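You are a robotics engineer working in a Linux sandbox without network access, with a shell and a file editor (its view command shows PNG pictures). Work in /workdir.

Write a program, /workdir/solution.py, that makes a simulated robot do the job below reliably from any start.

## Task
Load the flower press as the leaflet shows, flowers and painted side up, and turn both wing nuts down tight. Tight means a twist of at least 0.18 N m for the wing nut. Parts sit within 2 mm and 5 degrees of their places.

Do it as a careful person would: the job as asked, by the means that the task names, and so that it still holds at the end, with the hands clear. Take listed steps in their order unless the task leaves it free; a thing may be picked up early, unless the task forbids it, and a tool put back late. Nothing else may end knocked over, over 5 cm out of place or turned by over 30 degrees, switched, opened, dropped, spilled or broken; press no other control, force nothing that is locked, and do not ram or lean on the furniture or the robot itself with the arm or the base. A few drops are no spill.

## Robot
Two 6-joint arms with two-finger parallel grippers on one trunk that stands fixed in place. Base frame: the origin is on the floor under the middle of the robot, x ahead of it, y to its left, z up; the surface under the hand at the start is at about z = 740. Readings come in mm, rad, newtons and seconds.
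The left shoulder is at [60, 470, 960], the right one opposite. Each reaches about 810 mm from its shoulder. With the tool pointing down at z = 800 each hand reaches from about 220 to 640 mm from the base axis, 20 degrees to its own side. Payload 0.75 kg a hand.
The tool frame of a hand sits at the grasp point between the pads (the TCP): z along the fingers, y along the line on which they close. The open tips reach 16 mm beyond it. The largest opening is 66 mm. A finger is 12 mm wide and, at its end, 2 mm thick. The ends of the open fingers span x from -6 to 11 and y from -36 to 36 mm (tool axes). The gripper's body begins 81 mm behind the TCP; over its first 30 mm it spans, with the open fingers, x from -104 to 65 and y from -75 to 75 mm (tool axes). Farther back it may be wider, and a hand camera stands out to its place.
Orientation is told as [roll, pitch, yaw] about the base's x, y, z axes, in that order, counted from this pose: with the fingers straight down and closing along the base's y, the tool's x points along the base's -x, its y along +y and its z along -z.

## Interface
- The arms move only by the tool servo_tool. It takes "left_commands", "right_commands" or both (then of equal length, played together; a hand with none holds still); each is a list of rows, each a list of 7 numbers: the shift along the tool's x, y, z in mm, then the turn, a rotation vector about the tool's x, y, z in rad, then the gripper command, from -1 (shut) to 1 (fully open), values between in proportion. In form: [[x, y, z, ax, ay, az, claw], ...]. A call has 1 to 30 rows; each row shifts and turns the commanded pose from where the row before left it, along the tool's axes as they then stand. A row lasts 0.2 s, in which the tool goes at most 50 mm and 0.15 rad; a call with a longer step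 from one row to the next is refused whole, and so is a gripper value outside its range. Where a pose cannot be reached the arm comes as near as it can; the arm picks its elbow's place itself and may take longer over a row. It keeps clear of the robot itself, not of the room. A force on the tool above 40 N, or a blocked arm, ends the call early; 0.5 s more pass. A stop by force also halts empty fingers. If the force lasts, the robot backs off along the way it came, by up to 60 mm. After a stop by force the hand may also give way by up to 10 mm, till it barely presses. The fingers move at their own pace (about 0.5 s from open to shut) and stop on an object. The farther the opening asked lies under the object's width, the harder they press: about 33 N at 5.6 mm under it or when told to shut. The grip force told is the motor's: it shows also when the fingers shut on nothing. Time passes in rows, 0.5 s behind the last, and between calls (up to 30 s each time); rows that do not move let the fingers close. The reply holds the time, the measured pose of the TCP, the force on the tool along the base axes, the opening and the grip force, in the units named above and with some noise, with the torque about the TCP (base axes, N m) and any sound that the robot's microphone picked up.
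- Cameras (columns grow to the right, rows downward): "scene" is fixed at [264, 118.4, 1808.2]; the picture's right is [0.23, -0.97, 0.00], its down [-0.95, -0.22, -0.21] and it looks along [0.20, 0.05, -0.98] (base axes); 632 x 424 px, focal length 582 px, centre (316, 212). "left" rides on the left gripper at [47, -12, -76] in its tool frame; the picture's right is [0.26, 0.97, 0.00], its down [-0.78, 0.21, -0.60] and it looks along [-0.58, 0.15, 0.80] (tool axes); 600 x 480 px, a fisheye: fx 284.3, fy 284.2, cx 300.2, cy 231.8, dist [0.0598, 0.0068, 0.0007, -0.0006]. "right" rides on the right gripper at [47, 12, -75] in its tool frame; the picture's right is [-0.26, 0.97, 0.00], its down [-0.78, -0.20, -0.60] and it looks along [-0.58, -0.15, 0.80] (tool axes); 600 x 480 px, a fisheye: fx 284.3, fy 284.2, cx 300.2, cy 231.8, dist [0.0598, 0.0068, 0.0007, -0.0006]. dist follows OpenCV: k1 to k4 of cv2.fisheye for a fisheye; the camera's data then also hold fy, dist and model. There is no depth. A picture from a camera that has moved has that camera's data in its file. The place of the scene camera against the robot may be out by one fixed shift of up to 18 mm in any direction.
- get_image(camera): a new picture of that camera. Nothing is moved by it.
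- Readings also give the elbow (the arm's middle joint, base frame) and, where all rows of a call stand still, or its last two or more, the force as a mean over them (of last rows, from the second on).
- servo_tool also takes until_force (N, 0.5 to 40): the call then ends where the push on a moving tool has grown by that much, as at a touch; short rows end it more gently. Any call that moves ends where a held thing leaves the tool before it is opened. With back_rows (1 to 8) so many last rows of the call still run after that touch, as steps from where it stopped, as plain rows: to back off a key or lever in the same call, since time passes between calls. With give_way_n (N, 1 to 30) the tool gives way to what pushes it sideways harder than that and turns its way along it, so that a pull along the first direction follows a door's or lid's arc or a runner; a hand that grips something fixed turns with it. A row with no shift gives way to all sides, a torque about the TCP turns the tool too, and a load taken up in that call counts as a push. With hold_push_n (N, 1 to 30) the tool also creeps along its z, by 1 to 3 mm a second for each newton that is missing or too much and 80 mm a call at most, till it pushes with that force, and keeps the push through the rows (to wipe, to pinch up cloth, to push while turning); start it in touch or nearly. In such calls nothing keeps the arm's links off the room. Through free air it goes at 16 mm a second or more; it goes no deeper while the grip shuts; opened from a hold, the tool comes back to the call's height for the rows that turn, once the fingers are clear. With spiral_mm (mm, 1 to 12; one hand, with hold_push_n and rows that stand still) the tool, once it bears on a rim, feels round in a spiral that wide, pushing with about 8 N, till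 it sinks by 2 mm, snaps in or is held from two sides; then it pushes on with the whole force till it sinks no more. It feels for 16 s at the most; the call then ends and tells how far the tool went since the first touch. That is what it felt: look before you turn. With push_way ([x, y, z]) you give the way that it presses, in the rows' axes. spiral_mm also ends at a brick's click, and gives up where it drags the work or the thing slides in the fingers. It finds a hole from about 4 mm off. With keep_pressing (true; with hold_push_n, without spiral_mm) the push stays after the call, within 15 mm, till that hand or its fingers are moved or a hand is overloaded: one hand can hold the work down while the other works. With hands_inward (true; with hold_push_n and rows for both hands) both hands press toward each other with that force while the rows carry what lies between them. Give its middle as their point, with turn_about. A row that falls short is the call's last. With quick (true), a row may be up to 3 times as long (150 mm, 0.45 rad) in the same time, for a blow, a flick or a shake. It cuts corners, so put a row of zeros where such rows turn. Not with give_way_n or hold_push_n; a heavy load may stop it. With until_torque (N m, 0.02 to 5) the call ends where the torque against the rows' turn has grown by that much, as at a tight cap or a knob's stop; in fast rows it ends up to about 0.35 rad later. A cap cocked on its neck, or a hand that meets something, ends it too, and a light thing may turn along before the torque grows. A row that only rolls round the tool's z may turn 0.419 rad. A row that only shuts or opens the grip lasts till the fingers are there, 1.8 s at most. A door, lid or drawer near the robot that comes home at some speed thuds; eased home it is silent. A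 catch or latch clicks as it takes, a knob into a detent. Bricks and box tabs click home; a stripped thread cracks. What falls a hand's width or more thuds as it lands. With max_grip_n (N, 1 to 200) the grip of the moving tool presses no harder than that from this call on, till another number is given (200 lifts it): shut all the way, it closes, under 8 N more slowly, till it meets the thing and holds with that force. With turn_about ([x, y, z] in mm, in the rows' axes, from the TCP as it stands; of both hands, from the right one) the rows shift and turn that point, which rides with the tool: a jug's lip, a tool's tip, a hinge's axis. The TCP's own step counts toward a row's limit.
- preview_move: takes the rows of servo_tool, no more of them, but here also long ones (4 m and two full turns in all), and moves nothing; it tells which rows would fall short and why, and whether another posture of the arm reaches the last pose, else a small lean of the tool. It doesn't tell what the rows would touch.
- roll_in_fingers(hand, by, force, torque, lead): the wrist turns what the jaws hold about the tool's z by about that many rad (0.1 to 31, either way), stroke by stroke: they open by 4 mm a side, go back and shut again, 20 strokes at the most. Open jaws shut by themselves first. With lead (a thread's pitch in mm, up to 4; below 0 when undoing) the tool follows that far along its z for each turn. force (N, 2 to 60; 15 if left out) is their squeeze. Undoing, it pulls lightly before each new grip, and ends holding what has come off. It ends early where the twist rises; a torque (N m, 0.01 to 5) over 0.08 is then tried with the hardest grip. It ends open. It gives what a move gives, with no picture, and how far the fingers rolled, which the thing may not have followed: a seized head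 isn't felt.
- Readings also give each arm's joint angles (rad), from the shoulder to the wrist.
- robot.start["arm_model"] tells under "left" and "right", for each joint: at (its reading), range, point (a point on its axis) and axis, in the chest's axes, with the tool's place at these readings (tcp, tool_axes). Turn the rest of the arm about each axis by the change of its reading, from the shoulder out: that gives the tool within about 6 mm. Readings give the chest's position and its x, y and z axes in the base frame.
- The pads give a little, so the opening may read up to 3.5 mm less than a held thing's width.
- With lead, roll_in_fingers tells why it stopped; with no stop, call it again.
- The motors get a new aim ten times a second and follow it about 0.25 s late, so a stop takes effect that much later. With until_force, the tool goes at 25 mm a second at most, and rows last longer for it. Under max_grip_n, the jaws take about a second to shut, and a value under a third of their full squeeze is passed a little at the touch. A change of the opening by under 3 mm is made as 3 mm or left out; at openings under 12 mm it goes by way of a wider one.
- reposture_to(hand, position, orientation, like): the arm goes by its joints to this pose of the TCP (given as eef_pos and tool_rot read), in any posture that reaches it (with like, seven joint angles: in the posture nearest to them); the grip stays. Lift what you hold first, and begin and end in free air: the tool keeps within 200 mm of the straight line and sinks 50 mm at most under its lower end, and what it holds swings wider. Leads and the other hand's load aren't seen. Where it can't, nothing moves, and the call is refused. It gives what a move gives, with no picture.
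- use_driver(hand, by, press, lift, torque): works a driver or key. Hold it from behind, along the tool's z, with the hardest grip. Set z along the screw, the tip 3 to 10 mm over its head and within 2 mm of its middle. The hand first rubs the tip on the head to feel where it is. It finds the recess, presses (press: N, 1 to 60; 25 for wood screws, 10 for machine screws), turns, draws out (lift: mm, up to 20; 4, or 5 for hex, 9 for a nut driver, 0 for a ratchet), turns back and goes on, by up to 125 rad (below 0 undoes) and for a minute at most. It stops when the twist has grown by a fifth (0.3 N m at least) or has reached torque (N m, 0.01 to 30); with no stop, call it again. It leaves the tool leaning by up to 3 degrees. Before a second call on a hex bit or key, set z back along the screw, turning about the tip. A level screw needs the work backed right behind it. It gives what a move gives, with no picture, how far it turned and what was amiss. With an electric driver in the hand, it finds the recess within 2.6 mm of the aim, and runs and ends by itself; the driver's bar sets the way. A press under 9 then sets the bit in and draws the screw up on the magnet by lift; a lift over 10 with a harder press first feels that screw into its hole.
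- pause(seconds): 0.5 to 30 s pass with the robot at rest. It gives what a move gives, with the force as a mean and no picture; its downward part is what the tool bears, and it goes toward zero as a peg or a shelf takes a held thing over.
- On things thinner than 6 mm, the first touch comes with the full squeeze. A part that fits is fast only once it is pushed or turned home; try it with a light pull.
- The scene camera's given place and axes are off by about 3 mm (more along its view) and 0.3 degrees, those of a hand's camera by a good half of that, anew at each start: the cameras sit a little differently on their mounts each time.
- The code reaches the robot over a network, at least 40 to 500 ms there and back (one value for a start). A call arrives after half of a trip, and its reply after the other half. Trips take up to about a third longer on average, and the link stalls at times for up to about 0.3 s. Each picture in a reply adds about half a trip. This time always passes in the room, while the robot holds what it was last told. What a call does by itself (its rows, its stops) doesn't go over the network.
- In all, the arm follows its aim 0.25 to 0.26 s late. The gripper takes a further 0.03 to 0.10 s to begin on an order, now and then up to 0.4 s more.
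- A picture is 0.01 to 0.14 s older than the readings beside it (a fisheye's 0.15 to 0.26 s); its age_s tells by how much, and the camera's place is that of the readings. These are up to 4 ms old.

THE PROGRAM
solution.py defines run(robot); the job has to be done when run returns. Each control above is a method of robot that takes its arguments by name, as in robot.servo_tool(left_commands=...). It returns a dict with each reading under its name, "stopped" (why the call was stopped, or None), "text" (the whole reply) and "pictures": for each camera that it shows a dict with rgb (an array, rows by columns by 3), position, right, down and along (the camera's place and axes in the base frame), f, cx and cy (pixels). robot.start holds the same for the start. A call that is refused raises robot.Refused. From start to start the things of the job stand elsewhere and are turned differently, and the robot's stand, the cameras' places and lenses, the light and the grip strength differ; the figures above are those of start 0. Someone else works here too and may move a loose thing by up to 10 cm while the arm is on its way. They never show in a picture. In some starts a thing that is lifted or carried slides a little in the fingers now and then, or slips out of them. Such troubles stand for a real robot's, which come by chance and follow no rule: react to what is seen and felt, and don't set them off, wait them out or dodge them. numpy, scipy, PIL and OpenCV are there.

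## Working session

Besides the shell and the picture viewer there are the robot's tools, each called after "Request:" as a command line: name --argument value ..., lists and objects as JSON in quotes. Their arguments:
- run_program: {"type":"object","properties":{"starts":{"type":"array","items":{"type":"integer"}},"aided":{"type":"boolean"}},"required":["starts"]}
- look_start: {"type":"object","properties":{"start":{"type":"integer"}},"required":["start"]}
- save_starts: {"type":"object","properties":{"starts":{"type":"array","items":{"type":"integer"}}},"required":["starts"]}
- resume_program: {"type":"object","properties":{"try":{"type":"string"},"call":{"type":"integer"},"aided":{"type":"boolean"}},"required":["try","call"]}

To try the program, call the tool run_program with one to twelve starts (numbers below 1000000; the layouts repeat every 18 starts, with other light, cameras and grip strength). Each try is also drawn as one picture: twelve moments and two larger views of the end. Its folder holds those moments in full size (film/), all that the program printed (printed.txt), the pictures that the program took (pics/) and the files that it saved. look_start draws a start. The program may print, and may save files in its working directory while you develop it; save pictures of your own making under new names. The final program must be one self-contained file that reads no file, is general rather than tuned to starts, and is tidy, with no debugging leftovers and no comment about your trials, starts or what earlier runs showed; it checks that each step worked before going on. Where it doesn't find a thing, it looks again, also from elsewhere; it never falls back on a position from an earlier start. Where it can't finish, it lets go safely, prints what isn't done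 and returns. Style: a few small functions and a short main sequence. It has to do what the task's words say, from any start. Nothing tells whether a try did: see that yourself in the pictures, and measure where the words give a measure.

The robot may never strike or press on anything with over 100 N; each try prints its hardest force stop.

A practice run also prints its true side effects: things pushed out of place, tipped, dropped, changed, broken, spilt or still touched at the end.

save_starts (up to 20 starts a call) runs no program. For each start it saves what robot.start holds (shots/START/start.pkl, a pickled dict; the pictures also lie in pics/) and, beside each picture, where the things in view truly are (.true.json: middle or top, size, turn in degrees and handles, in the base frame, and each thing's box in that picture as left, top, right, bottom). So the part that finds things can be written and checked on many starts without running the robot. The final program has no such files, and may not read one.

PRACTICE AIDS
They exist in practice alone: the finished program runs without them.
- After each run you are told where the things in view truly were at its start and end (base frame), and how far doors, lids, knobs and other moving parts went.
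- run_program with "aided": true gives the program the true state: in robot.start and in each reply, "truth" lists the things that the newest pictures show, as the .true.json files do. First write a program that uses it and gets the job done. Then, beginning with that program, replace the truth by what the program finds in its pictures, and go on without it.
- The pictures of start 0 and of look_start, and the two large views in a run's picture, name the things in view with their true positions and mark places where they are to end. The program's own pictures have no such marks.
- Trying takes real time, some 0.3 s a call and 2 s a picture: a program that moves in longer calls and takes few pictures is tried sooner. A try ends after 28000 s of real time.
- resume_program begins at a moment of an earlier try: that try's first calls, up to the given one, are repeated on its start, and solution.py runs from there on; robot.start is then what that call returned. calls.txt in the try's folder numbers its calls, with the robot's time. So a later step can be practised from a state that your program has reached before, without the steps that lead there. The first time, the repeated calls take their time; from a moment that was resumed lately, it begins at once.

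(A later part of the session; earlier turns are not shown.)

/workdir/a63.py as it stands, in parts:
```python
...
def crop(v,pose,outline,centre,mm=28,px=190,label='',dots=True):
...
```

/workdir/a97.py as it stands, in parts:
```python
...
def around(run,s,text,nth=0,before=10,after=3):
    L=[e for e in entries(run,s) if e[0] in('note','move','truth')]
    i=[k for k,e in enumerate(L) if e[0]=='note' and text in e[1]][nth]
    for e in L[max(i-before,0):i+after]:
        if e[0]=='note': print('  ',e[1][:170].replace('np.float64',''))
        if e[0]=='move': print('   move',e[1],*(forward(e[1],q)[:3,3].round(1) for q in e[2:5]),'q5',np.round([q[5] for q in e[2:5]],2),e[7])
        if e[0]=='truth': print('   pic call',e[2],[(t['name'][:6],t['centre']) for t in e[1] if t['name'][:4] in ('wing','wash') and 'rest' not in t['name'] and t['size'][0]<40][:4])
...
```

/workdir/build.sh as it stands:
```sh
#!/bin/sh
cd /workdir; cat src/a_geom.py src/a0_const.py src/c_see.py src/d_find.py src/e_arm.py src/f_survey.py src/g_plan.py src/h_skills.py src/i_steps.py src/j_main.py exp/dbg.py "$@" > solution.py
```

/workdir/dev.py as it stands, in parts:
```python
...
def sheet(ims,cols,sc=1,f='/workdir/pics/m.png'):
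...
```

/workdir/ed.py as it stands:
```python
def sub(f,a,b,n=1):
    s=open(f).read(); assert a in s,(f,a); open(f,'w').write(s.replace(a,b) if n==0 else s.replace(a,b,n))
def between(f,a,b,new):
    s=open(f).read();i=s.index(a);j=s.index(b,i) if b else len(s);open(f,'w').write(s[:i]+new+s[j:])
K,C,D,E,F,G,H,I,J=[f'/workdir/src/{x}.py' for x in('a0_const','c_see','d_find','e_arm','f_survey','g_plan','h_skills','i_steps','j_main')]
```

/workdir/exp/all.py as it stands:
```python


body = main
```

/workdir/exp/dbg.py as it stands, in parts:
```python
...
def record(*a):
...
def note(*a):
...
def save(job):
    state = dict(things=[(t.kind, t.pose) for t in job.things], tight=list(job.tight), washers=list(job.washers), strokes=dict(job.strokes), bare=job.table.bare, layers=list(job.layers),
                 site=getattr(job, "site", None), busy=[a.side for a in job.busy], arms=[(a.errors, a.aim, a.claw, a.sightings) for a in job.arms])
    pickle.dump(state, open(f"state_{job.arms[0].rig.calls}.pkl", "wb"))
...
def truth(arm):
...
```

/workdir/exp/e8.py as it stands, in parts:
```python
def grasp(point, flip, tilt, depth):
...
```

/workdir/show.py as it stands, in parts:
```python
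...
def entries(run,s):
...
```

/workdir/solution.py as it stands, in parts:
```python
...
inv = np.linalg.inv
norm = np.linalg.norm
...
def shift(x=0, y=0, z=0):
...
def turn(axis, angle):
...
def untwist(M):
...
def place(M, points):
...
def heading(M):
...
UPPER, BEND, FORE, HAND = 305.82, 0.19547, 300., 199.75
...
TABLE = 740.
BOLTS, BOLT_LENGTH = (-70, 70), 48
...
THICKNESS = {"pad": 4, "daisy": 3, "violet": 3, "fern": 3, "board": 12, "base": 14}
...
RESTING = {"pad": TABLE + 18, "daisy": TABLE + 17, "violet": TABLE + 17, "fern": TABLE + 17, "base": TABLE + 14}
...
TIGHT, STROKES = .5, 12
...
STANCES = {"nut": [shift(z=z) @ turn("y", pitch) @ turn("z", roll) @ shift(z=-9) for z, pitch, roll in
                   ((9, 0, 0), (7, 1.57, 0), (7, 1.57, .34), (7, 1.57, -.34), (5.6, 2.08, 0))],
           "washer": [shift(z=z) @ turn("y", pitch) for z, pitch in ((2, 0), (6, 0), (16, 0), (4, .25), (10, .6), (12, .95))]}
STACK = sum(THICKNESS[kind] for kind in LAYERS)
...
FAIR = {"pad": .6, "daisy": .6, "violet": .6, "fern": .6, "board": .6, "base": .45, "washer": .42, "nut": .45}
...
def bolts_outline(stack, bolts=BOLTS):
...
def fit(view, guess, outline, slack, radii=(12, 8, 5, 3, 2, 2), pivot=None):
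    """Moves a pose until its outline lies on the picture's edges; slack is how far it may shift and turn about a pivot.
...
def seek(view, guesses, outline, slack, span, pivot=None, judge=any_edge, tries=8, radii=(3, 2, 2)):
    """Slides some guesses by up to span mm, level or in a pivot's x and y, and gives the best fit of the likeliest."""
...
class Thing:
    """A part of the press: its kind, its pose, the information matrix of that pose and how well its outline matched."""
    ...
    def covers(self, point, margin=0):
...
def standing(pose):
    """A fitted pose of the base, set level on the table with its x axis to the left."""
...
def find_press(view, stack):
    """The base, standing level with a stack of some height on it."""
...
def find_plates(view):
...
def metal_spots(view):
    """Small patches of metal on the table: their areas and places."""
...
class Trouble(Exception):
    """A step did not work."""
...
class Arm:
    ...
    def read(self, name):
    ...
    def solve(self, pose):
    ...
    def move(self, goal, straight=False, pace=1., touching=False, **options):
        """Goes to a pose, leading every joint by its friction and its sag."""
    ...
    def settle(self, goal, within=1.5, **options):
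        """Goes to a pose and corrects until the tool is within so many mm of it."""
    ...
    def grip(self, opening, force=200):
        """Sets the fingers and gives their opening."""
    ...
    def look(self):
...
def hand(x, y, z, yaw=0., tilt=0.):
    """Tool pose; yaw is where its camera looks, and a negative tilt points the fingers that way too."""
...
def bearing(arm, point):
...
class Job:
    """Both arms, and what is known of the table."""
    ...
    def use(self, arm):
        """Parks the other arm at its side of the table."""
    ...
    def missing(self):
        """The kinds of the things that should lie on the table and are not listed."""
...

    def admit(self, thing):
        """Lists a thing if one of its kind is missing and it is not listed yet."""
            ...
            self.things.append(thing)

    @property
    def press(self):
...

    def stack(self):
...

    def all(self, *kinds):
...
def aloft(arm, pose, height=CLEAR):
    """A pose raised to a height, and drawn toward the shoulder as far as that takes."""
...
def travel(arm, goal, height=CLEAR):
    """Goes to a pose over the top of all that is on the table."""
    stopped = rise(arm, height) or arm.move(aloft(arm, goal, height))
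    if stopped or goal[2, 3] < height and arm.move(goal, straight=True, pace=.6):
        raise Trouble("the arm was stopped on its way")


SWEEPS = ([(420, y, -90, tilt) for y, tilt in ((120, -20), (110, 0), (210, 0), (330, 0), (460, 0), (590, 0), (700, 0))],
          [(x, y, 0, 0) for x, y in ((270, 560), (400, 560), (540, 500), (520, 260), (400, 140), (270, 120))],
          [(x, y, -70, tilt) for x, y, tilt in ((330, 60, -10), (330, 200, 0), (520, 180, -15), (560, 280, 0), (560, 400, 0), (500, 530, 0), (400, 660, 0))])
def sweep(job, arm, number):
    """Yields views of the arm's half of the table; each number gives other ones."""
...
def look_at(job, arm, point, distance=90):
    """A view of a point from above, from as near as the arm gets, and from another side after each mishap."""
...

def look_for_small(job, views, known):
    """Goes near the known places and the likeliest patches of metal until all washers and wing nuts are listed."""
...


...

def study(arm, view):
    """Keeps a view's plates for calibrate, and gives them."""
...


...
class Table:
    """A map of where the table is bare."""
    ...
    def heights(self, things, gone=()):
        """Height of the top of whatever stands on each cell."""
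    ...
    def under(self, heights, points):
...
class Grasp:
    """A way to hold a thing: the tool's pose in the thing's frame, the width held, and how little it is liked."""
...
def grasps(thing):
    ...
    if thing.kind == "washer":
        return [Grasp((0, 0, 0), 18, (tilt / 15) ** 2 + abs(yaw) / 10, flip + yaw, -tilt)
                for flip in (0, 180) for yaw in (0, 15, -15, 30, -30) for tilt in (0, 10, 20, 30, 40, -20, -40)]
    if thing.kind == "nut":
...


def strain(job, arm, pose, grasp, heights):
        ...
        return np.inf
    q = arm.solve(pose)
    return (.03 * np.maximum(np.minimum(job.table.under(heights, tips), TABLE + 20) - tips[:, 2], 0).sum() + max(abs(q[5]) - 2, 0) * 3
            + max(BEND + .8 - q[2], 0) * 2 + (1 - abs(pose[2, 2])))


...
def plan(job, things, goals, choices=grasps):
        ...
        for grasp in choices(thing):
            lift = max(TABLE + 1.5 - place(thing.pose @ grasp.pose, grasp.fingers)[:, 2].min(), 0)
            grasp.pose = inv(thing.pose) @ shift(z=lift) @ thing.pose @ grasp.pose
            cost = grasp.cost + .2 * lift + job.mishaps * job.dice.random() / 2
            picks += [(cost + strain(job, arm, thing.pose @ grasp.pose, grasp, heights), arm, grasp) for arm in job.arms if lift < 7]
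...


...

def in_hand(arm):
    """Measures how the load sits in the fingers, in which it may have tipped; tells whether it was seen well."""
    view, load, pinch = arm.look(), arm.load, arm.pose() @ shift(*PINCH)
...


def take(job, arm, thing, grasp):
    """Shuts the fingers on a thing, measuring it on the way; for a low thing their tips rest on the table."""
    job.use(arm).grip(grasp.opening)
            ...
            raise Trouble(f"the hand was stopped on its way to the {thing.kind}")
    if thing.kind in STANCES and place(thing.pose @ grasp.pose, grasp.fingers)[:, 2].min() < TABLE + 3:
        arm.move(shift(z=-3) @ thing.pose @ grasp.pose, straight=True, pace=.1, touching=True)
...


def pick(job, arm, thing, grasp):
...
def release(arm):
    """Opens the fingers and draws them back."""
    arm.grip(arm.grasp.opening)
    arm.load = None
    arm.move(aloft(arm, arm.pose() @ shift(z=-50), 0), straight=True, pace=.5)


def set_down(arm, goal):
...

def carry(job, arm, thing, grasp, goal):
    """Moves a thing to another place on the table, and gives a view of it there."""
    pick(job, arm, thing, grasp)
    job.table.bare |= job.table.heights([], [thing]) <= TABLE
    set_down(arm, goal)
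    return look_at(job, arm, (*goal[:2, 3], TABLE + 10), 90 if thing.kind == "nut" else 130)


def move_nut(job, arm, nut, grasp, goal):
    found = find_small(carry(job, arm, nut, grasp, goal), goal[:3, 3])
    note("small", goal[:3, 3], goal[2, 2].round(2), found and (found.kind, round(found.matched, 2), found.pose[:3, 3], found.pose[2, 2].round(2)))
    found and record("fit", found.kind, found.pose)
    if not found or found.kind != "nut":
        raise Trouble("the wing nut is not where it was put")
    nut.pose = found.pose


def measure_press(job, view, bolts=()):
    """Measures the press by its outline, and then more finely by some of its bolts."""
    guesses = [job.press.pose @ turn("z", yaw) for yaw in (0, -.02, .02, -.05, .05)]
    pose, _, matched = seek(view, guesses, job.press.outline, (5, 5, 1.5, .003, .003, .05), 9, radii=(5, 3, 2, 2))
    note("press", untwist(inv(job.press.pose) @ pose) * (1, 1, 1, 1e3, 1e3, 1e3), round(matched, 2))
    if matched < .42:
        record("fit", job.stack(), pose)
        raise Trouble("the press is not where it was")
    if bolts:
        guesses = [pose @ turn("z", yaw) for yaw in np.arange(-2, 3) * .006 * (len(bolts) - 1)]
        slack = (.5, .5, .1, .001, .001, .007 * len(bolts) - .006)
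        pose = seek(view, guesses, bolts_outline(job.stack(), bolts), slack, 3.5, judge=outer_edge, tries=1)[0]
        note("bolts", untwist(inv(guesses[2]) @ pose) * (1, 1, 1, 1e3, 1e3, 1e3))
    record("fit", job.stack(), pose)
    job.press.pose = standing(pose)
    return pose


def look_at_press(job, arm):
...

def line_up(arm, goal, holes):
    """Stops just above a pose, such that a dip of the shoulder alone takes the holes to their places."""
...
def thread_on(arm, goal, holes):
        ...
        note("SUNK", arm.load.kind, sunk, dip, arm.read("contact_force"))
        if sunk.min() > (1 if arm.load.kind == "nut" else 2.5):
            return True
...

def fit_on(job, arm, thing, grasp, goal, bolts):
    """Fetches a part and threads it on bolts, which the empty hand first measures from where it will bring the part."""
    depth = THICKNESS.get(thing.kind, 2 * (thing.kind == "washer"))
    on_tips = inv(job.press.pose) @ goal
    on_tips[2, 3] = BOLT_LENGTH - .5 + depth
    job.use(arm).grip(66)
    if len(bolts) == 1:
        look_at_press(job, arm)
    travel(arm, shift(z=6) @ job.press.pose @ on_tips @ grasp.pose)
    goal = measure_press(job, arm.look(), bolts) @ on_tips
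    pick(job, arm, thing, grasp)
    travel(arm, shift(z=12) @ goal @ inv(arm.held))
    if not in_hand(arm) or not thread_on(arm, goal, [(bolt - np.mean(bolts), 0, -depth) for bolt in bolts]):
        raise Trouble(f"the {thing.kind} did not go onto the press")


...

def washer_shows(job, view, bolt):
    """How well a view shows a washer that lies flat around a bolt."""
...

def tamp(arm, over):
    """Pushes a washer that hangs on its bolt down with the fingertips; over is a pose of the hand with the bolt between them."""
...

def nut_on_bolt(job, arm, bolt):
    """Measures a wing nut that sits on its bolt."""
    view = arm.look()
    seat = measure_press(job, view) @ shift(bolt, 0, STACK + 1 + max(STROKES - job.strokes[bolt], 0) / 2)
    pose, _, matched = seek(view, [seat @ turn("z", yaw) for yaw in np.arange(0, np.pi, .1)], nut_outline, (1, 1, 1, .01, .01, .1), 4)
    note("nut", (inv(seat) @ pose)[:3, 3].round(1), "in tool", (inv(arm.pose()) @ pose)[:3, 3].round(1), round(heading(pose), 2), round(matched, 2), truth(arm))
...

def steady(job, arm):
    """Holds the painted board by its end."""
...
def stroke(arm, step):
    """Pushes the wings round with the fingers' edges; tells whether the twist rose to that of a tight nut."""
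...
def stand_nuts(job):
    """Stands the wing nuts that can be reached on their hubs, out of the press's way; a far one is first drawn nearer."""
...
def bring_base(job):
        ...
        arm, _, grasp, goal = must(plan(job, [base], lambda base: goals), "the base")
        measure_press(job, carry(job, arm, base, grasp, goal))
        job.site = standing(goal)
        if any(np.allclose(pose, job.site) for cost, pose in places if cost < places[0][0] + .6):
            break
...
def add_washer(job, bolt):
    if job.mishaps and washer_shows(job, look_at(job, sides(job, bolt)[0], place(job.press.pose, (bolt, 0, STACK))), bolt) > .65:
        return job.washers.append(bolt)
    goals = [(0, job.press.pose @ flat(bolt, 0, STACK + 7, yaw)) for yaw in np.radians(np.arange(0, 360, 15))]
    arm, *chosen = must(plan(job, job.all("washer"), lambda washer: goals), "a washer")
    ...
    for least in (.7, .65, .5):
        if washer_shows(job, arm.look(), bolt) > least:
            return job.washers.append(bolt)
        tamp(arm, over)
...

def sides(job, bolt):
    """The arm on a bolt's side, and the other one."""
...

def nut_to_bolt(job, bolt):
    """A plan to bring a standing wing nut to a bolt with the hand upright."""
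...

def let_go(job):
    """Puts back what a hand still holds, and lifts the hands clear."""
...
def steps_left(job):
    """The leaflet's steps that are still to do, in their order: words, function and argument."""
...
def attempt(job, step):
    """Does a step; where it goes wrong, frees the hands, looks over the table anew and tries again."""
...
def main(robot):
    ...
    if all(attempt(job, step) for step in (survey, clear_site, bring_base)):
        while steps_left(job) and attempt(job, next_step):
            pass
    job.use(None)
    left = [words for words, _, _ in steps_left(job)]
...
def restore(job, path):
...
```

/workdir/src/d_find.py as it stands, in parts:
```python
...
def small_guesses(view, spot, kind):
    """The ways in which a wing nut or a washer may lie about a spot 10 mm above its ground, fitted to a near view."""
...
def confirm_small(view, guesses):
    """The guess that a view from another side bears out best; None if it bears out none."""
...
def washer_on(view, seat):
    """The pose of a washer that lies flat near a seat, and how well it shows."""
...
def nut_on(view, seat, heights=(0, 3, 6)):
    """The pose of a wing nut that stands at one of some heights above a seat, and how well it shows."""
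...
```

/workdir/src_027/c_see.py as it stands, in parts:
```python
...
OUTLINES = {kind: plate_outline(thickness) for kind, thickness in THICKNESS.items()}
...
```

View /workdir/pics/m.png

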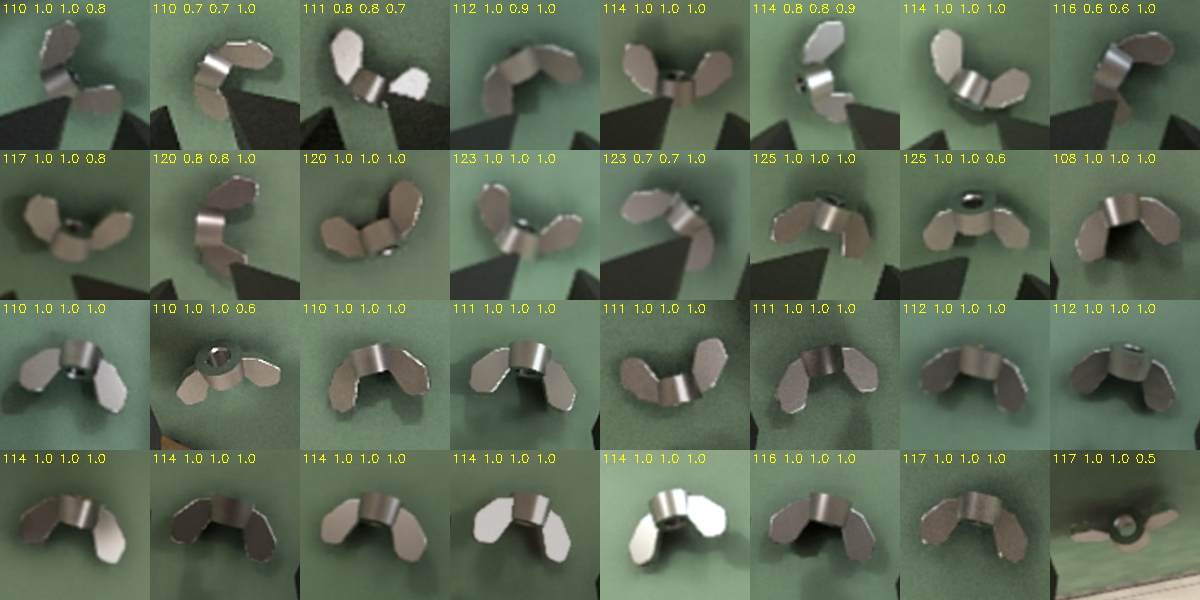

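```bash
cd /workdir && cat > /tmp/e2.py <<'EOF'
from ed import *
# ---- survey
between(F,'    def admit(self, thing):','    @property','')
sub(F,'''    if stopped or goal[2, 3] < height and arm.move(goal, straight=True, pace=.6):''',
'''    if stopped or goal[2, 3] < height and arm.move(goal, straight=True, pace=.6) not in (None, "out of reach"):''')
between(F,'def look_for_small(','def study(','''def look_again(arm):
    """A view of the same point with the camera on another side of the hand."""
    poses = (arm.pose() @ shift(-15) @ turn("z", roll) @ shift(15) for roll in (2.2, -2.2, 1.6, -1.6, 1, -1))
    arm.move(next(filter(arm.reaches, poses), arm.pose()))
    return arm.look()


def find_small(job, arm, point, kinds):
    """A wing nut or a washer, not listed and not on a bolt, about a point 10 mm above its ground; None if there is none."""
    job.use(arm).grip(66)
    view = look_at(job, arm, point)
    guesses = [guess for _, spot in metal_spots(view, point[2] - 10) for kind in kinds
               if norm(spot - point) < 40 and not any(thing.covers(spot) for thing in job.all(*STANCES))
               for guess in small_guesses(view, spot, kind)
               if all(norm((guess.spot() - place(press.pose, (bolt, 0, 0)))[:2]) > 7 for press in job.all("base") for bolt in BOLTS)]
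    thing = confirm_small(look_again(arm), guesses) if guesses else None
    note("small", np.array(point), sorted((round(float(g.matched), 2) for g in guesses), reverse=True)[:3], thing and (thing.kind, thing.pose[:3, 3], thing.pose[2, 2].round(2)))
    thing and record("fit", thing.kind, thing.pose)
    return thing


def look_for_small(job, views, likely):
    """Goes near some likely places and then the patches of metal on the table until all washers and wing nuts are listed."""
    spots = sorted((spot for view in views for spot in metal_spots(view)), key=lambda spot: max(spot[1][0] - 600, 0) - spot[0])
    visited = []
    for spot in likely + [spot for _, spot in spots]:
        kinds = [kind for kind in STANCES if kind in job.missing()]
        if (kinds and len(visited) < 16 and all(norm(spot - other) > 20 for other in visited)
                and not any(thing.covers(spot, 3) for thing in job.things if spot[2] < TABLE + 20)):
            visited.append(spot)
            job.things += filter(None, [find_small(job, job.arms[int(spot[1] < 0)], spot, kinds)])


def measure_press(job, view):
    """Measures the press by its outline; it may have turned about the part of it that is under the hand."""
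    press = job.press
    near = shift(np.clip(place(inv(press.pose), view.pose[:3, 3])[0], *BOLTS))
    guesses = [press.pose @ near @ turn("z", yaw) @ inv(near) for yaw in (0, -.02, .02, -.05, .05, -.1, .1, -.15, .15, -.2, .2)]
    pose, _, matched = seek(view, guesses, press.outline, (5, 5, .3 if press.stack else 1.5, .003, .003, .05), 9, radii=(5, 3, 2, 2))
    note("press", untwist(inv(press.pose) @ pose) * (1, 1, 1, 1e3, 1e3, 1e3), round(matched, 2))
    record("fit", job.stack(), pose)
    if matched < .42:
        raise Trouble("the press is not where it was")
    press.pose = standing(pose)
    return pose


def look_at_press(job, arm):
    return measure_press(job, look_at(job, arm, job.press.pose[:3, 3] + (0, 0, job.stack())))


def seat(job, view, bolt):
    """Where the top of a washer around a bolt would be, as a view shows the press."""
    return measure_press(job, view) @ shift(bolt, 0, STACK + 2)


def sides(job, bolt):
    """The arm on a bolt's side, and the other one."""
    return job.arms[::np.sign(bolt)]


def review_bolts(job):
    """Corrects the lists of the washers and wing nuts that are on the bolts; gives places on the board where more may lie."""
    for bolt in [bolt for bolt in BOLTS if bolt not in job.tight]:
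        view = look_at(job, sides(job, bolt)[0], place(job.press.pose, (bolt, 0, STACK)), 70)
        washer, shown = washer_on(view, seat(job, view, bolt))
        if bolt not in job.washers:
            job.washers += [bolt] * (shown > .5)
        elif nut_on(view, washer if shown > .5 else seat(job, view, bolt))[1] > FAIR["nut"]:
            job.strokes.setdefault(bolt, 0)
        else:
            job.strokes.pop(bolt, None)
    return list(place(job.press.pose, [(x, 0, STACK + 10) for x in (-60, 60, 0)]))


def list_plates(job, plates):
    """Lists the press and the best matched of some plates, each once, as far as their kinds are missing."""
    for plate in sorted(plates, key=lambda plate: (plate.kind != "base", -plate.matched)):
        if (plate.kind in job.missing() and plate.pose[0, 3] < 775
                and all(norm((plate.pose - other.pose)[:2, 3]) > 25 for other in job.all(plate.kind, "base"))):
            job.things.append(plate)


def take_stock(job, fresh=()):
    """Lists the things on the table and maps it, looking from more places while some are missing."""
    known = [thing.spot() for thing in job.all(*STANCES)]
    views, plates, job.things = [], [], []
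    for number in range(len(SWEEPS)):
        if number or not fresh:
            fresh = [view for arm in job.arms for view in sweep(job, arm, number)]
        views += fresh
        for view in fresh:
            plates += find_press(view, job.stack()) + [plate for plate in find_plates(view) if plate.kind != "base"]
        job.things = job.all(*STANCES)
        list_plates(job, plates)
        look_for_small(job, views, known + (review_bolts(job) if job.stack() == STACK and job.all("base") else []))
        note("groups", dict(job.missing()), [(t.kind, round(float(t.matched), 2), *t.pose[:3, 3].round().tolist()) for t in job.things])
        if not job.missing():
            break
    job.table = Table(views)


''')
# ---- plan
sub(G,'''        return [Grasp((0, 0, 0), 18, (tilt / 15) ** 2 + abs(yaw) / 10, flip + yaw, -tilt)
                for flip in (0, 180) for yaw in (0, 15, -15, 30, -30) for tilt in (0, 10, 20, 30, 40, -20, -40)]''',
'''        scope = 90 if thing.pose[2, 3] < thing.ground + 3.5 else 30
        return [Grasp((0, 0, 0), 18, (tilt / 15) ** 2 + 3 * abs(yaw) / scope, flip + yaw, -tilt)
                for flip in (0, 180) for yaw in range(-scope, scope + 1, 15) for tilt in (0, 10, 20, 30, 40, -20, -40)]''')
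sub(G,'''    q = arm.solve(pose)
    return (.03 * np.maximum(np.minimum(job.table.under(heights, tips), TABLE + 20) - tips[:, 2], 0).sum() + max(abs(q[5]) - 2, 0) * 3
            + max(BEND + .8 - q[2], 0) * 2 + (1 - abs(pose[2, 2])))''',
'''    q, tops = arm.solve(pose), np.minimum(job.table.under(heights, tips), RESTING["base"] + max(job.stack(), 6))
    return .03 * np.maximum(tops - tips[:, 2], 0).sum() + max(abs(q[5]) - 2, 0) * 3 + max(BEND + .8 - q[2], 0) * 2 + 1 - abs(pose[2, 2])''')
sub(G,'lift = max(TABLE + 1.5 - place','lift = max(thing.ground + 1.5 - place')
sub(G,'''            cost = grasp.cost + .2 * lift + job''','''            cost = grasp.cost + .2 * lift - 5 * (thing.ground > TABLE + 20) + job''')
# ---- skills
sub(H,'.fingers)[:, 2].min() < TABLE + 3:','.fingers)[:, 2].min() < thing.ground + 3:')
sub(H,'for a low thing their tips rest on the table.','for a low thing their tips rest on its ground.')
between(H,'def carry(','def line_up(','''def carry(job, arm, thing, grasp, goal):
    """Moves a thing to another place on the table."""
    pick(job, arm, thing, grasp)
    job.table.bare |= job.table.heights([], [thing]) <= TABLE
    set_down(arm, goal)
    thing.ground = TABLE


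def move_nut(job, arm, nut, grasp, goal):
    carry(job, arm, nut, grasp, goal)
    job.things.remove(nut)
    found = find_small(job, arm, nut.spot(), ["nut"])
    job.things.append(nut)
    if not found:
        raise Trouble("the wing nut is not where it was put")
    nut.pose = found.pose


def measure_bolts(job, view, bolts):
    """The pose of the press, measured finely by some of its bolts; a washer around one guides the search."""
    pose, outline = measure_press(job, view), bolts_outline(job.stack(), bolts)
    rough = pose
    if bolts[0] in job.washers:
        below = shift(-bolts[0], 0, -STACK - 2)
        pose = fit(view, washer_on(view, pose @ inv(below))[0] @ below, outline, (.25, .25, .01, 1e-4, 1e-4, 1e-4), (2, 2, 2))[0]
    else:
        yaws, slack, span = (np.arange(-2, 3) * .006, .008, 3.5) if len(bolts) == 2 else ((0,), .001, 6)
        pose = seek(view, [pose @ turn("z", yaw) for yaw in yaws], outline, (.5, .5, .1, .001, .001, slack), span, judge=outer_edge, tries=1)[0]
    note("bolts", untwist(inv(rough) @ pose) * (1, 1, 1, 1e3, 1e3, 1e3))
    record("fit", job.stack(), pose)
    job.press.pose = standing(pose)
    return pose


''')
sub(H,'''        if sunk.min() > (1 if arm.load.kind == "nut" else 2.5):''','''        if sunk.min() > {"nut": 1, "washer": 3.5}.get(arm.load.kind, 2.5):''')
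between(H,'def fit_on(','    travel(arm, shift(z=12) @ goal','''def fit_on(job, arm, thing, grasp, goal, bolts):
    """Fetches a part and threads it on bolts. The hand measures them from where it brings the part; first, if that hides them."""
    depth = THICKNESS.get(thing.kind, 2 * (thing.kind == "washer"))
    on_tips = inv(job.press.pose) @ goal
    on_tips[2, 3] = BOLT_LENGTH - .5 + depth
    if thing.kind in THICKNESS:
        job.use(arm).grip(66)
        travel(arm, shift(z=6) @ job.press.pose @ on_tips @ grasp.pose)
        goal = measure_bolts(job, arm.look(), bolts) @ on_tips
        pick(job, arm, thing, grasp)
    else:
        pick(job, arm, thing, grasp)
        travel(arm, aloft(arm, job.press.pose @ on_tips @ inv(arm.held) @ shift(z=-45), 0))
        goal = measure_bolts(job, arm.look(), bolts) @ on_tips
''')
between(H,'def washer_shows(','def tamp(','')
between(H,'def nut_on_bolt(','def steady(','')
# ---- steps
sub(I,'''        measure_press(job, carry(job, arm, base, grasp, goal))
''','''        carry(job, arm, base, grasp, goal)
        measure_press(job, look_at(job, arm, goal[:3, 3], 130))
''')
sub(I,'''    if job.mishaps and washer_shows(job, look_at(job, sides(job, bolt)[0], place(job.press.pose, (bolt, 0, STACK))), bolt) > .65:
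        return job.washers.append(bolt)
''','')
sub(I,'''        if washer_shows(job, arm.look(), bolt) > least:
''','''        view = arm.look()
        if washer_on(view, seat(job, view, bolt))[1] > least:
''')
between(I,'def sides(','def nut_to_bolt(','')
between(I,'''    in_hand(arm)
    foot =''','def let_go(','''    note("FOOT", (inv(job.press.pose) @ arm.pose() @ arm.held)[:3, 3], truth(arm))
    job.things.remove(nut)
    job.strokes[bolt] = 0
    release(arm)
    view = arm.look()
    if nut_on(view, seat(job, view, bolt))[1] < FAIR["nut"]:
        raise Trouble("the wing nut is not on its bolt")
    note("truth", truth(arm))
    look_at_press(job, arm)


def tighten(job, bolt):
    """Turns a wing nut down with the hand on its side, while the other hand keeps the press from turning along."""
    arm, other = sides(job, bolt)
    steady(job, other)
    job.busy = [arm, other]
    over = place(job.press.pose, (bolt, 0, STACK + 52))
    arm.grip(48)
    travel(arm, hand(*over, bearing(arm, over) + 1.7))
    nut = seat(job, arm.look(), bolt)
    while (left := STROKES - job.strokes[bolt]) > -8:
        nut, shown = nut_on(arm.look(), shift(*nut[:2, 3], RESTING["base"] + STACK + 1), [max(left, 0) / 2])
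        note("truth", truth(arm))
        if shown < .3:
            raise Trouble("the wing nut is not on its bolt")
        across = (hand(*nut[:2, 3], over[2] - 30 + max(left / 2 - 3, 0), heading(nut) + quarter) for quarter in (-np.pi / 2, np.pi / 2))
        if arm.settle(min(across, key=lambda pose: abs(arm.solve(pose)[5] + 1.1)), 1.5, straight=True, pace=.6):
            raise Trouble("the hand was stopped on its way to the wing nut")
        job.strokes[bolt] += 1
        if stroke(arm, .14 if left > 3 else .04):
            note("TIGHT after", job.strokes[bolt])
            if left > 4:
                raise Trouble("the wing nut stuck before it was down")
            job.tight.append(bolt)
            return let_go(job)
    take_nut_off(job, arm, bolt)


def take_nut_off(job, arm, bolt):
    """Puts a wing nut that turns without taking the thread back on the table."""
    let_go(job)
    view = arm.look()
    job.things.append(Thing("nut", nut_on(view, seat(job, view, bolt))[0], ground=RESTING["base"] + STACK))
    del job.strokes[bolt]
    stand_nuts(job)


''')
sub(I,'''        arm.load = None
        arm.grip(min(arm.read("width") + 12, 66))
''','''        arm.grip(66 if arm.load else min(arm.read("width") + 12, 66))
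        arm.load = None
''')
sub(J,'''        while steps_left(job) and attempt(job, next_step):
            pass
''','''        for _ in range(24):
            if not steps_left(job) or not attempt(job, next_step):
                break
''')
sub('exp/dbg.py','things=[(t.kind, t.pose) for t in job.things]','things=[(t.kind, t.pose, None, 0, 0, t.ground) for t in job.things]')
EOF
python /tmp/e2.py && ./build.sh exp/all.py && python -m pyflakes solution.py 2>&1 | head; python -V; python -c "import solution"; grep -n "washer_shows\|nut_on_bolt\|admit\|\.covers" solution.py
```

```text
python3.13: No module named pyflakes
Python 3.13.15
810:               if norm(spot - point) < 40 and not any(thing.covers(spot) for thing in job.all(*STANCES))
826:                and not any(thing.covers(spot, 3) for thing in job.things if spot[2] < TABLE + 20)):
1319:        if nut.pose[2, 2] < .7 or Thing("base", job.site).covers(nut.pose[:3, 3], 15):
```

```bash
cd /workdir && cat > lint.py <<'EOF'
import ast,builtins,sys,symtable
src=open(sys.argv[1] if len(sys.argv)>1 else 'solution.py').read()
top=symtable.symtable(src,'s','exec');G={s.get_name() for s in top.get_symbols() if s.is_assigned() or s.is_imported() or s.is_namespace()}
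used=set()
def walk(t):
    for s in t.get_symbols():
        if s.is_referenced() and (s.is_global() or t is top):
            used.add(s.get_name())
            if s.get_name() not in G and not hasattr(builtins,s.get_name()): print('undefined',s.get_name(),t.get_name())
        elif t is not top and s.is_local() and not s.is_referenced() and not s.get_name().startswith(('_','.')) and t.get_type()!=symtable.SymbolTableType.CLASS:
            if not any(s.get_name() in [x.get_name() for x in c.get_symbols()] for c in t.get_children()): print('unused local',s.get_name(),t.get_name())
    for c in t.get_children(): walk(c)
walk(top);print('unused',G-used)
EOF
python lint.py; ls runs/027_start119/state_* | tr '\n' ' '; grep STEP runs/027_start119/notes.txt | head -20
cat > exp/res.py <<'EOF'


def body(robot):
    job = Job(robot)
    restore(job, STATE)
    before(job)
    for _ in range(24):
        if not steps_left(job) or not attempt(job, next_step):
            break
    job.use(None)
    note("END", job.rig.reply["time"], [w for w, _, _ in steps_left(job)])
EOF
cat > exp/t1.py <<'EOF'
STATE = "/workdir/runs/027_start119/state_659.pkl"
def before(job):
    job.mishaps = 1
    take_stock(job)
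EOF
./build.sh exp/res.py exp/t1.py
```

```text
unused local eye lambda
unused local judge seek
unused local which spot_shapes
unused local bolt has_bolts
unused local light kind_of_plate
unused local points oblongs
unused local x find_press
unused local y find_press
unused local yaw find_press
unused local energy sag
unused local between move
unused local aim roll
unused local kinds all
unused local kinds find_small
unused local near measure_press
unused local low block
unused local high block
unused local opening fingers
unused local scope grasps
unused local z grasps
unused local stances nut_places
unused local base lambda
unused local press lambda
unused local plate lambda
unused local washer lambda
unused local bolt nut_to_bolt
unused local nut lambda
unused local nut lambda
unused {'run', 'plate_outline', 'restore'}
runs/027_start119/state_0.pkl runs/027_start119/state_1009.pkl runs/027_start119/state_1058.pkl runs/027_start119/state_1107.pkl runs/027_start119/state_1157.pkl runs/027_start119/state_164.pkl runs/027_start119/state_219.pkl runs/027_start119/state_249.pkl runs/027_start119/state_282.pkl runs/027_start119/state_314.pkl runs/027_start119/state_348.pkl runs/027_start119/state_387.pkl runs/027_start119/state_426.pkl runs/027_start119/state_466.pkl runs/027_start119/state_499.pkl runs/027_start119/state_532.pkl runs/027_start119/state_569.pkl runs/027_start119/state_584.pkl runs/027_start119/state_659.pkl runs/027_start119/state_701.pkl runs/027_start119/state_742.pkl runs/027_start119/state_935.pkl runs/027_start119/state_955.pkl STEP survey - t 0.0 call 0
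STEP clear_site - t 390.4 call 164
STEP bring_base - t 517.1 call 219
STEP add_layer pad t 583.7 call 249
STEP add_layer daisy t 643.5 call 282
STEP add_layer pad t 700.3 call 314
STEP add_layer violet t 767.1 call 348
STEP add_layer pad t 834.7 call 387
STEP add_layer fern t 901.9 call 426
STEP add_layer pad t 979.4 call 466
STEP add_layer board t 1043.4 call 499
STEP add_washer -70 t 1107.2 call 532
STEP add_washer 70 t 1184.7 call 569
STEP add_washer 70 t 1307.6 call 627
STEP start_nut -70 t 1366.3 call 659
STEP start_nut 70 t 1456.9 call 701
STEP tighten -70 t 1604.1 call 774
STEP tighten 70 t 2036.0 call 935
STEP tighten 70 t 2141.9 call 988
STEP tighten 70 t 2266.4 call 1042
```

Request:
resume_program --try "027_start119" --call 659 --aided true

```text
start 119: the program ran to its end; ended at 2363 s after 427 calls; force stops 0; side effects: none; picture: runs/028_start119/film.png
truly, at the start (base frame, mm): press base middle [329.0, 298.0, 771.0], turned -89.0 degrees; cardboard pad middle [561.0, 249.0, 756.0], turned 8.0 degrees; daisy blotter middle [546.0, -99.0, 755.0], turned -4.0 degrees; cardboard pad middle [543.0, -184.0, 756.0], turned -5.0 degrees; violet blotter middle [534.0, 503.0, 755.0], turned 8.0 degrees; cardboard pad middle [552.0, 334.0, 756.0], turned 7.0 degrees; fern blotter middle [549.0, -14.0, 755.0], turned -3.0 degrees; cardboard pad middle [543.0, 418.0, 756.0], turned 5.0 degrees; painted board middle [434.0, -307.0, 755.0], turned -6.0 degrees; washer middle [422.0, 236.0, 755.0], turned -73.0 degrees; washer middle [416.0, 89.0, 755.0], turned -91.0 degrees; wing nut middle [405.0, -62.0, 747.0], turned 21.0 degrees; wing nut middle [559.0, 54.0, 747.0], turned -173.0 degrees; washer rest middle [415.0, 257.0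, 747.0], turned -73.0 degrees; drying rest middle [548.0, 375.0, 747.0], turned -84.0 degrees; washer rest middle [416.0, 67.0, 747.0], turned -91.0 degrees
truly, at the end (base frame, mm): press base middle [279.0, 1.0, 771.0], turned -90.0 degrees; cardboard pad middle [279.0, 1.0, 777.0], turned -90.0 degrees; daisy blotter middle [279.0, 1.0, 759.0], turned 90.0 degrees; cardboard pad middle [279.0, 2.0, 756.0], turned 90.0 degrees; violet blotter middle [279.0, 0.0, 766.0], turned -90.0 degrees; cardboard pad middle [279.0, 2.0, 770.0], turned -90.0 degrees; fern blotter middle [279.0, 1.0, 773.0], turned 90.0 degrees; cardboard pad middle [279.0, 2.0, 763.0], turned -90.0 degrees; painted board middle [279.0, 0.0, 785.0], turned 91.0 degrees; washer middle [278.0, 71.0, 792.0], turned -179.0 degrees; washer middle [280.0, -70.0, 792.0], turned 67.0 degrees; wing nut middle [279.0, 71.0, 801.0], turned -2.0 degrees; wing nut middle [280.0, -69.0, 801.0], turned 45.0 degrees; drying rest middle [548.0, 379.0, 747.0], turned -84.0 degrees; washer rest middle [415.0, 257.0, 747.0], turned -73.0 degrees
```

```bash
cd /workdir && cut -c1-170 runs/028_start119/notes.txt | sed 's/np.float64//g' | grep -v "^truth\|^stopped" | head -110; cat runs/028_start119/printed.txt
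```

```text
press [ 0.41 -0.75 -0.01  0.39 -0.62 -4.23] 0.77
seated [ 0.06 -1.43 -0.13] 0.78 0.67
nut [ 4.  -1.3  3. ] -1.63 0.22
press [-0.47  0.4  -0.01 -0.32  0.9   2.62] 0.73
seated [ 1.06 -0.4   0.03] 0.75 0.62
press [ 0.01 -0.38 -0.01 -0.46  0.88  5.04] 0.72
nut [-6.2 -5.   3.2] 2.77 0.44
small [ 355.46 -165.34  750.  ] [0.68] ('nut', array([ 355.18, -165.25,  740.05]), (1.0))
small [ 280.57 -225.12  750.  ] [0.64] ('nut', array([ 280.3 , -225.16,  739.93]), (1.0))
groups {} [('base', 0.8, 271.0, 1.0, 754.0), ('nut', 0.68, 355.0, -165.0, 740.0), ('nut', 0.64, 280.0, -225.0, 740.0)]
STEP start_nut -70 t 1509.5 call 57
plan ('right', 'nut', array([ 355., -165.,  740.]), 0, (0.0), array([277., -68., 802.]))
plan ('right', 'nut', array([ 355., -165.,  740.]), 0, (0.0), array([277., -68., 802.]))
refit nut [ 0.04 -0.16 -0.03 -1.39 -0.89  7.77] 0.71
refit nut [ 0.1   0.1   0.01  0.7  -7.1   0.02] 0.7
at grasp [-1.04  0.1   0.    0.9  -7.38 -1.59]
in hand nut [  0.14   0.3   -0.25   2.73 -14.29   0.01] 0.75 32.6 [ 1.18  0.2  22.72]
press [  0.48  -0.16   0.04  -0.05   0.84 -11.38] 0.74
seated [ 0.01 -1.26 -0.14] 0.83 1.0
bolts [-0.05 -1.12 -0.14  0.01 -0.   -0.  ]
in hand nut [-0.01 -0.07 -0.05  0.72  6.07  0.01] 0.81 32.6 [ 1.25  0.12 22.67]
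lined up 2 [0.16 0.05] [4.58]
in hand nut [  0.28   0.05  -0.25   2.15 -17.59  -0.02] 0.78 32.6 [ 1.32  0.14 22.4 ]
SUNK nut [1.77] 0.015 [-4.9, -8.7, -1.4]
   started t 1569.2 lag [22. 13.] q5 2.49 Tz 0.13 w 32.6 22.8  
FOOT [-71.24   1.97  44.42] [([278.0, 1.0, 771.0], -87.0), ([282.0, -69.0, 807.0], -167.0)]
press [ -1.1    1.41  -0.03   0.28  -0.36 -19.47] 0.79
nut [ 0.4 -0.7  5.8] 1.8 0.81
press [-0.48  0.24 -0.14  0.04  0.67 -0.94] 0.79
STEP start_nut 70 t 1581.2 call 91
plan ('right', 'nut', array([ 280., -225.,  740.]), 0, (0.4), array([266.,  70., 802.]))
plan ('right', 'nut', array([ 280., -225.,  740.]), 0, (0.4), array([266.,  70., 802.]))
refit nut [ 0.46  0.59 -0.03 -0.51 -3.87  4.07] 0.69
refit nut [-0.02 -0.18  0.01  2.17 -3.89 -4.53] 0.75
at grasp [-0.83 -0.04 -0.22 -0.63 -4.34 -3.44]
in hand nut [ 0.24  0.13 -0.04  7.73 -7.34 -0.01] 0.8 32.6 [ 1.08  0.06 23.17]
press [ 0.2  -0.57 -0.11 -0.74 -1.24  0.29] 0.81
seated [ 0.59 -0.45 -0.4 ] 0.83 1.0
bolts [ 0.48 -0.39 -0.4  -0.03 -0.02  0.  ]
in hand nut [-0.    0.12 -0.1   7.74  3.24  0.04] 0.79 32.6 [ 1.12  0.09 23.08]
lined up 3 [-0.16  0.06] [2.88]
in hand nut [  0.23   0.    -0.29   4.79 -16.17  -0.22] 0.83 32.6 [ 1.16  0.03 22.76]
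SUNK nut [1.95] 0.015 [-6.5, -16.4, 0.5]
   started t 1638.6 lag [22. 14.] q5 2.49 Tz 0.07 w 32.6 22.5  
FOOT [68.75  0.31 43.55] [([277.0, 1.0, 771.0], -87.0), ([273.0, 71.0, 807.0], 21.0), ([281.0, -69.0, 807.0], -167.0)]
press [-1.78  0.72 -0.14  0.39 -1.02 -6.29] 0.72
nut [ 0.1 -0.2  3.7] 1.95 0.79
press [ 0.98  0.19 -0.14  0.09  0.85  2.44] 0.76
STEP tighten -70 t 1650.4 call 125
press [-0.21 -0.08 -0.04 -0.23  0.41  1.06] 0.74
press [ 0.1  -0.51 -0.03  0.37 -1.01  2.83] 0.59
nut [-0.2 -0.1  6.1] 1.8 0.8
nut [-0.1 -0.1  6.2] 1.21 0.69
nut [ 0.1 -0.3  5.6] 1.22 0.65
nut [-0.7 -0.5  5.2] 1.25 0.64
nut [-0.2  0.4  4.3] 1.3 0.65
nut [-0.3 -0.3  3.9] 1.27 0.7
nut [ 0.1 -0.3  3.4] 1.2 0.64
nut [ 0.  -0.2  2.9] 1.21 0.69
nut [0.  0.2 2.4] 1.29 0.65
nut [-0.3 -0.   1.9] 1.18 0.69
nut [-0.  -0.4  1.7] 1.3 0.54
   roll t 1936.3 lag [ 8. 29.] q5 0.65 Tz 0.32 w 21.2 5.8  
   roll t 1937.5 lag [ 8. 33.] q5 0.67 Tz 0.39 w 21.2 5.5  
   roll t 1938.5 lag [ 8. 24.] q5 0.71 Tz 0.37 w 21.2 5.6  
   roll t 1939.6 lag [ 7. 22.] q5 0.74 Tz 0.38 w 21.8 5.8  
   roll t 1940.8 lag [ 7. 23.] q5 0.77 Tz 0.38 w 21.8 7.2  
   roll t 1941.9 lag [ 7. 27.] q5 0.8 Tz 0.38 w 21.9 7.0  
   roll t 1943.5 lag [ 7. 21.] q5 0.83 Tz 0.35 w 21.9 9.2  
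   roll t 1944.6 lag [ 7. 26.] q5 0.86 Tz 0.39 w 21.9 9.6  
   roll t 1945.7 lag [ 7. 31.] q5 0.89 Tz 0.39 w 21.8 8.5  
   roll t 1946.8 lag [ 7. 26.] q5 0.92 Tz 0.36 w 21.8 8.2  
   roll t 1947.8 lag [ 7. 28.] q5 0.95 Tz 0.31 w 21.8 9.1  
   roll t 1948.9 lag [ 7. 22.] q5 0.98 Tz 0.39 w 21.8 9.1  
   roll t 1950.0 lag [ 6. 21.] q5 1.01 Tz 0.37 w 21.8 9.3  
   roll t 1951.1 lag [ 7. 29.] q5 1.04 Tz 0.4 w 21.8 8.9  
   roll t 1952.1 lag [ 7. 25.] q5 1.07 Tz 0.4 w 21.6 8.7  
   roll t 1953.2 lag [ 6. 32.] q5 1.09 Tz 0.43 w 21.6 8.7  
   roll t 1954.3 lag [ 6. 29.] q5 1.13 Tz 0.36 w 21.6 8.3  
   roll t 1955.3 lag [ 7. 24.] q5 1.16 Tz 0.42 w 21.6 8.9  
   roll t 1956.4 lag [ 6. 28.] q5 1.19 Tz 0.52 w 21.6 8.7  
TIGHT after 11
STEP tighten 70 t 1969.0 call 269
press [ -2.07   1.18   0.19  -0.13   0.54 -14.09] 0.7
press [ 0.66 -0.53  0.09  0.08 -0.29 -3.58] 0.71
nut [-0.3  0.8  6.4] 1.92 0.7
nut [0.3 0.2 6. ] 2.13 0.63
nut [0.9 0.4 5.6] 2.1 0.62
nut [0.4 0.1 5. ] 2.15 0.62
nut [ 0.4 -0.1  4.4] 2.11 0.6
nut [0.8 0.3 3.9] 2.13 0.64
nut [ 0.1 -0.1  4. ] 2.11 0.68
nut [0.9 0.1 2.9] 2.13 0.58
nut [-0.1 -0.2  2.2] 2.14 0.62
nut [ 0.5 -0.   2.1] 2.15 0.65
nut [-0.8 -0.1  1.5] 2.11 0.58
nut [0.5 0.3 1.1] 2.18 0.59
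nut [ 0.2 -0.1  0.7] 2.18 0.6
   roll t 2332.0 lag [24.  0.] q5 -0.26 Tz -0.03 w 20.1 1.4 stopped in row 12 (left hand): the torque grew by the amount asked; th 
   roll t 2333.5 lag [24.  0.] q5 -0.26 Tz -0.03 w 20.1 1.4 stopped in row 2 (left hand): the torque grew by the amount asked; the 
   roll t 2334.6 lag [14. 28.] q5 -0.26 Tz 0.39 w 20.1 1.3  
   roll t 2335.7 lag [14. 51.] q5 -0.26 Tz 0.62 w 20.1 1.9  
TIGHT after 13
END 2363.1 []
```

View /workdir/runs/028_start119/film.png

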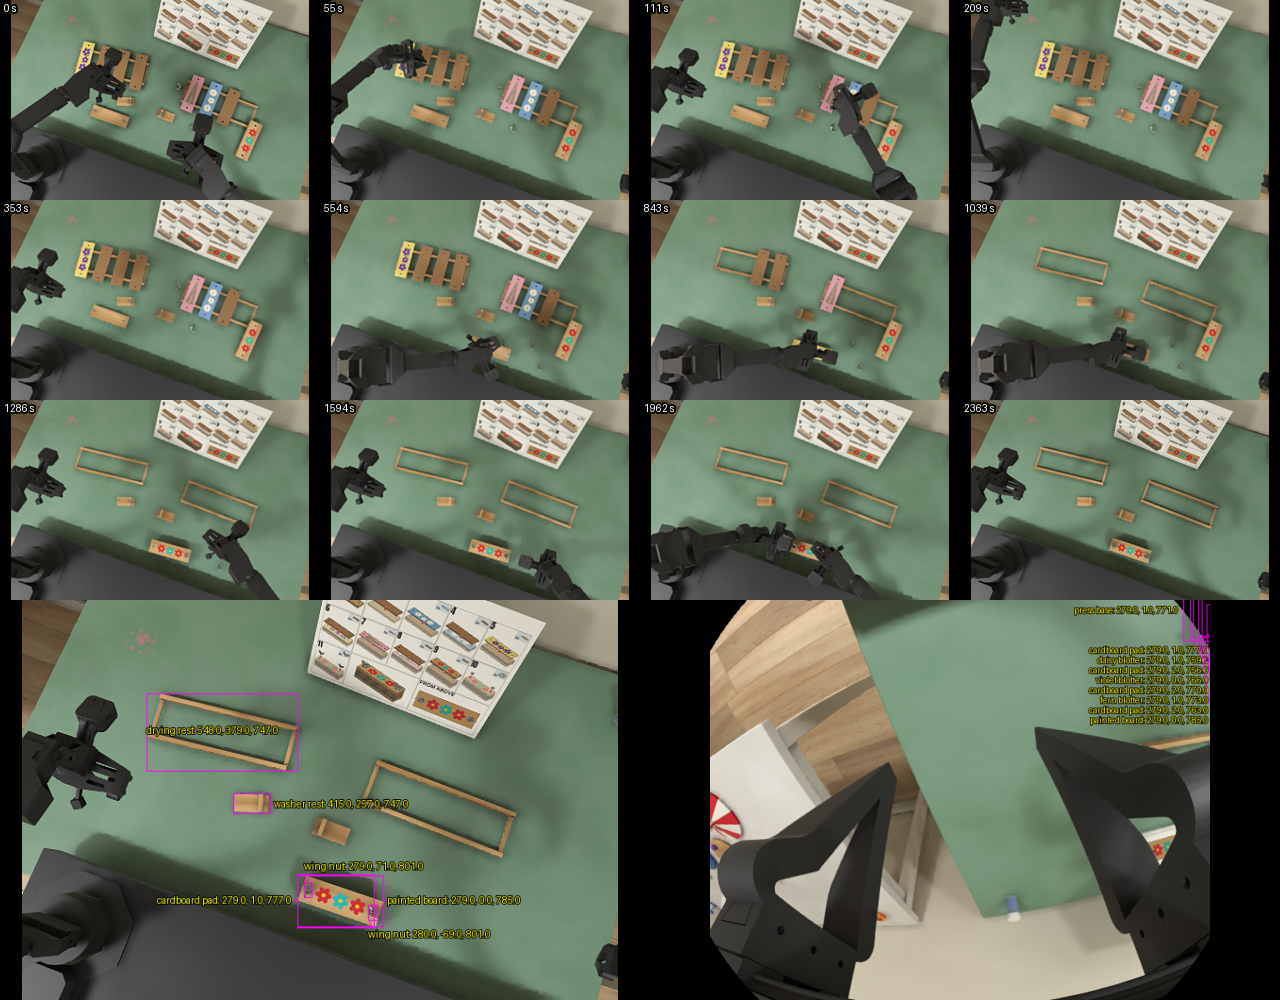

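```bash
cd /workdir && head -3 runs/028_start119/calls.txt | cut -c1-150; tail -2 runs/028_start119/calls.txt | cut -c1-150; cat > a108.py <<'EOF'
from a92 import *
ims=[]
L=entries('028',119);last=None;k=0
for e in L:
    if e[0]=='pic': last=e
    if e[0]=='note': n=e[1]
    if e[0]=='fit' and n.startswith(('seated','nut')):
        k+=1
        if k in(1,2,3,4,5,6,9,17,18,19,20,31,32): ims.append(crop(view(last),e[2],OUTLINES[e[1]],(0,0,4),36,240,f'{k} {n[-10:]}'))
sheet(ims,5,1)
EOF
python a108.py
```

```text
1 4.8 s servo_tool
2 6.4 s servo_tool
3 11.2 s servo_tool
1085 2356.3 s servo_tool
1086 2363.1 s servo_tool
```

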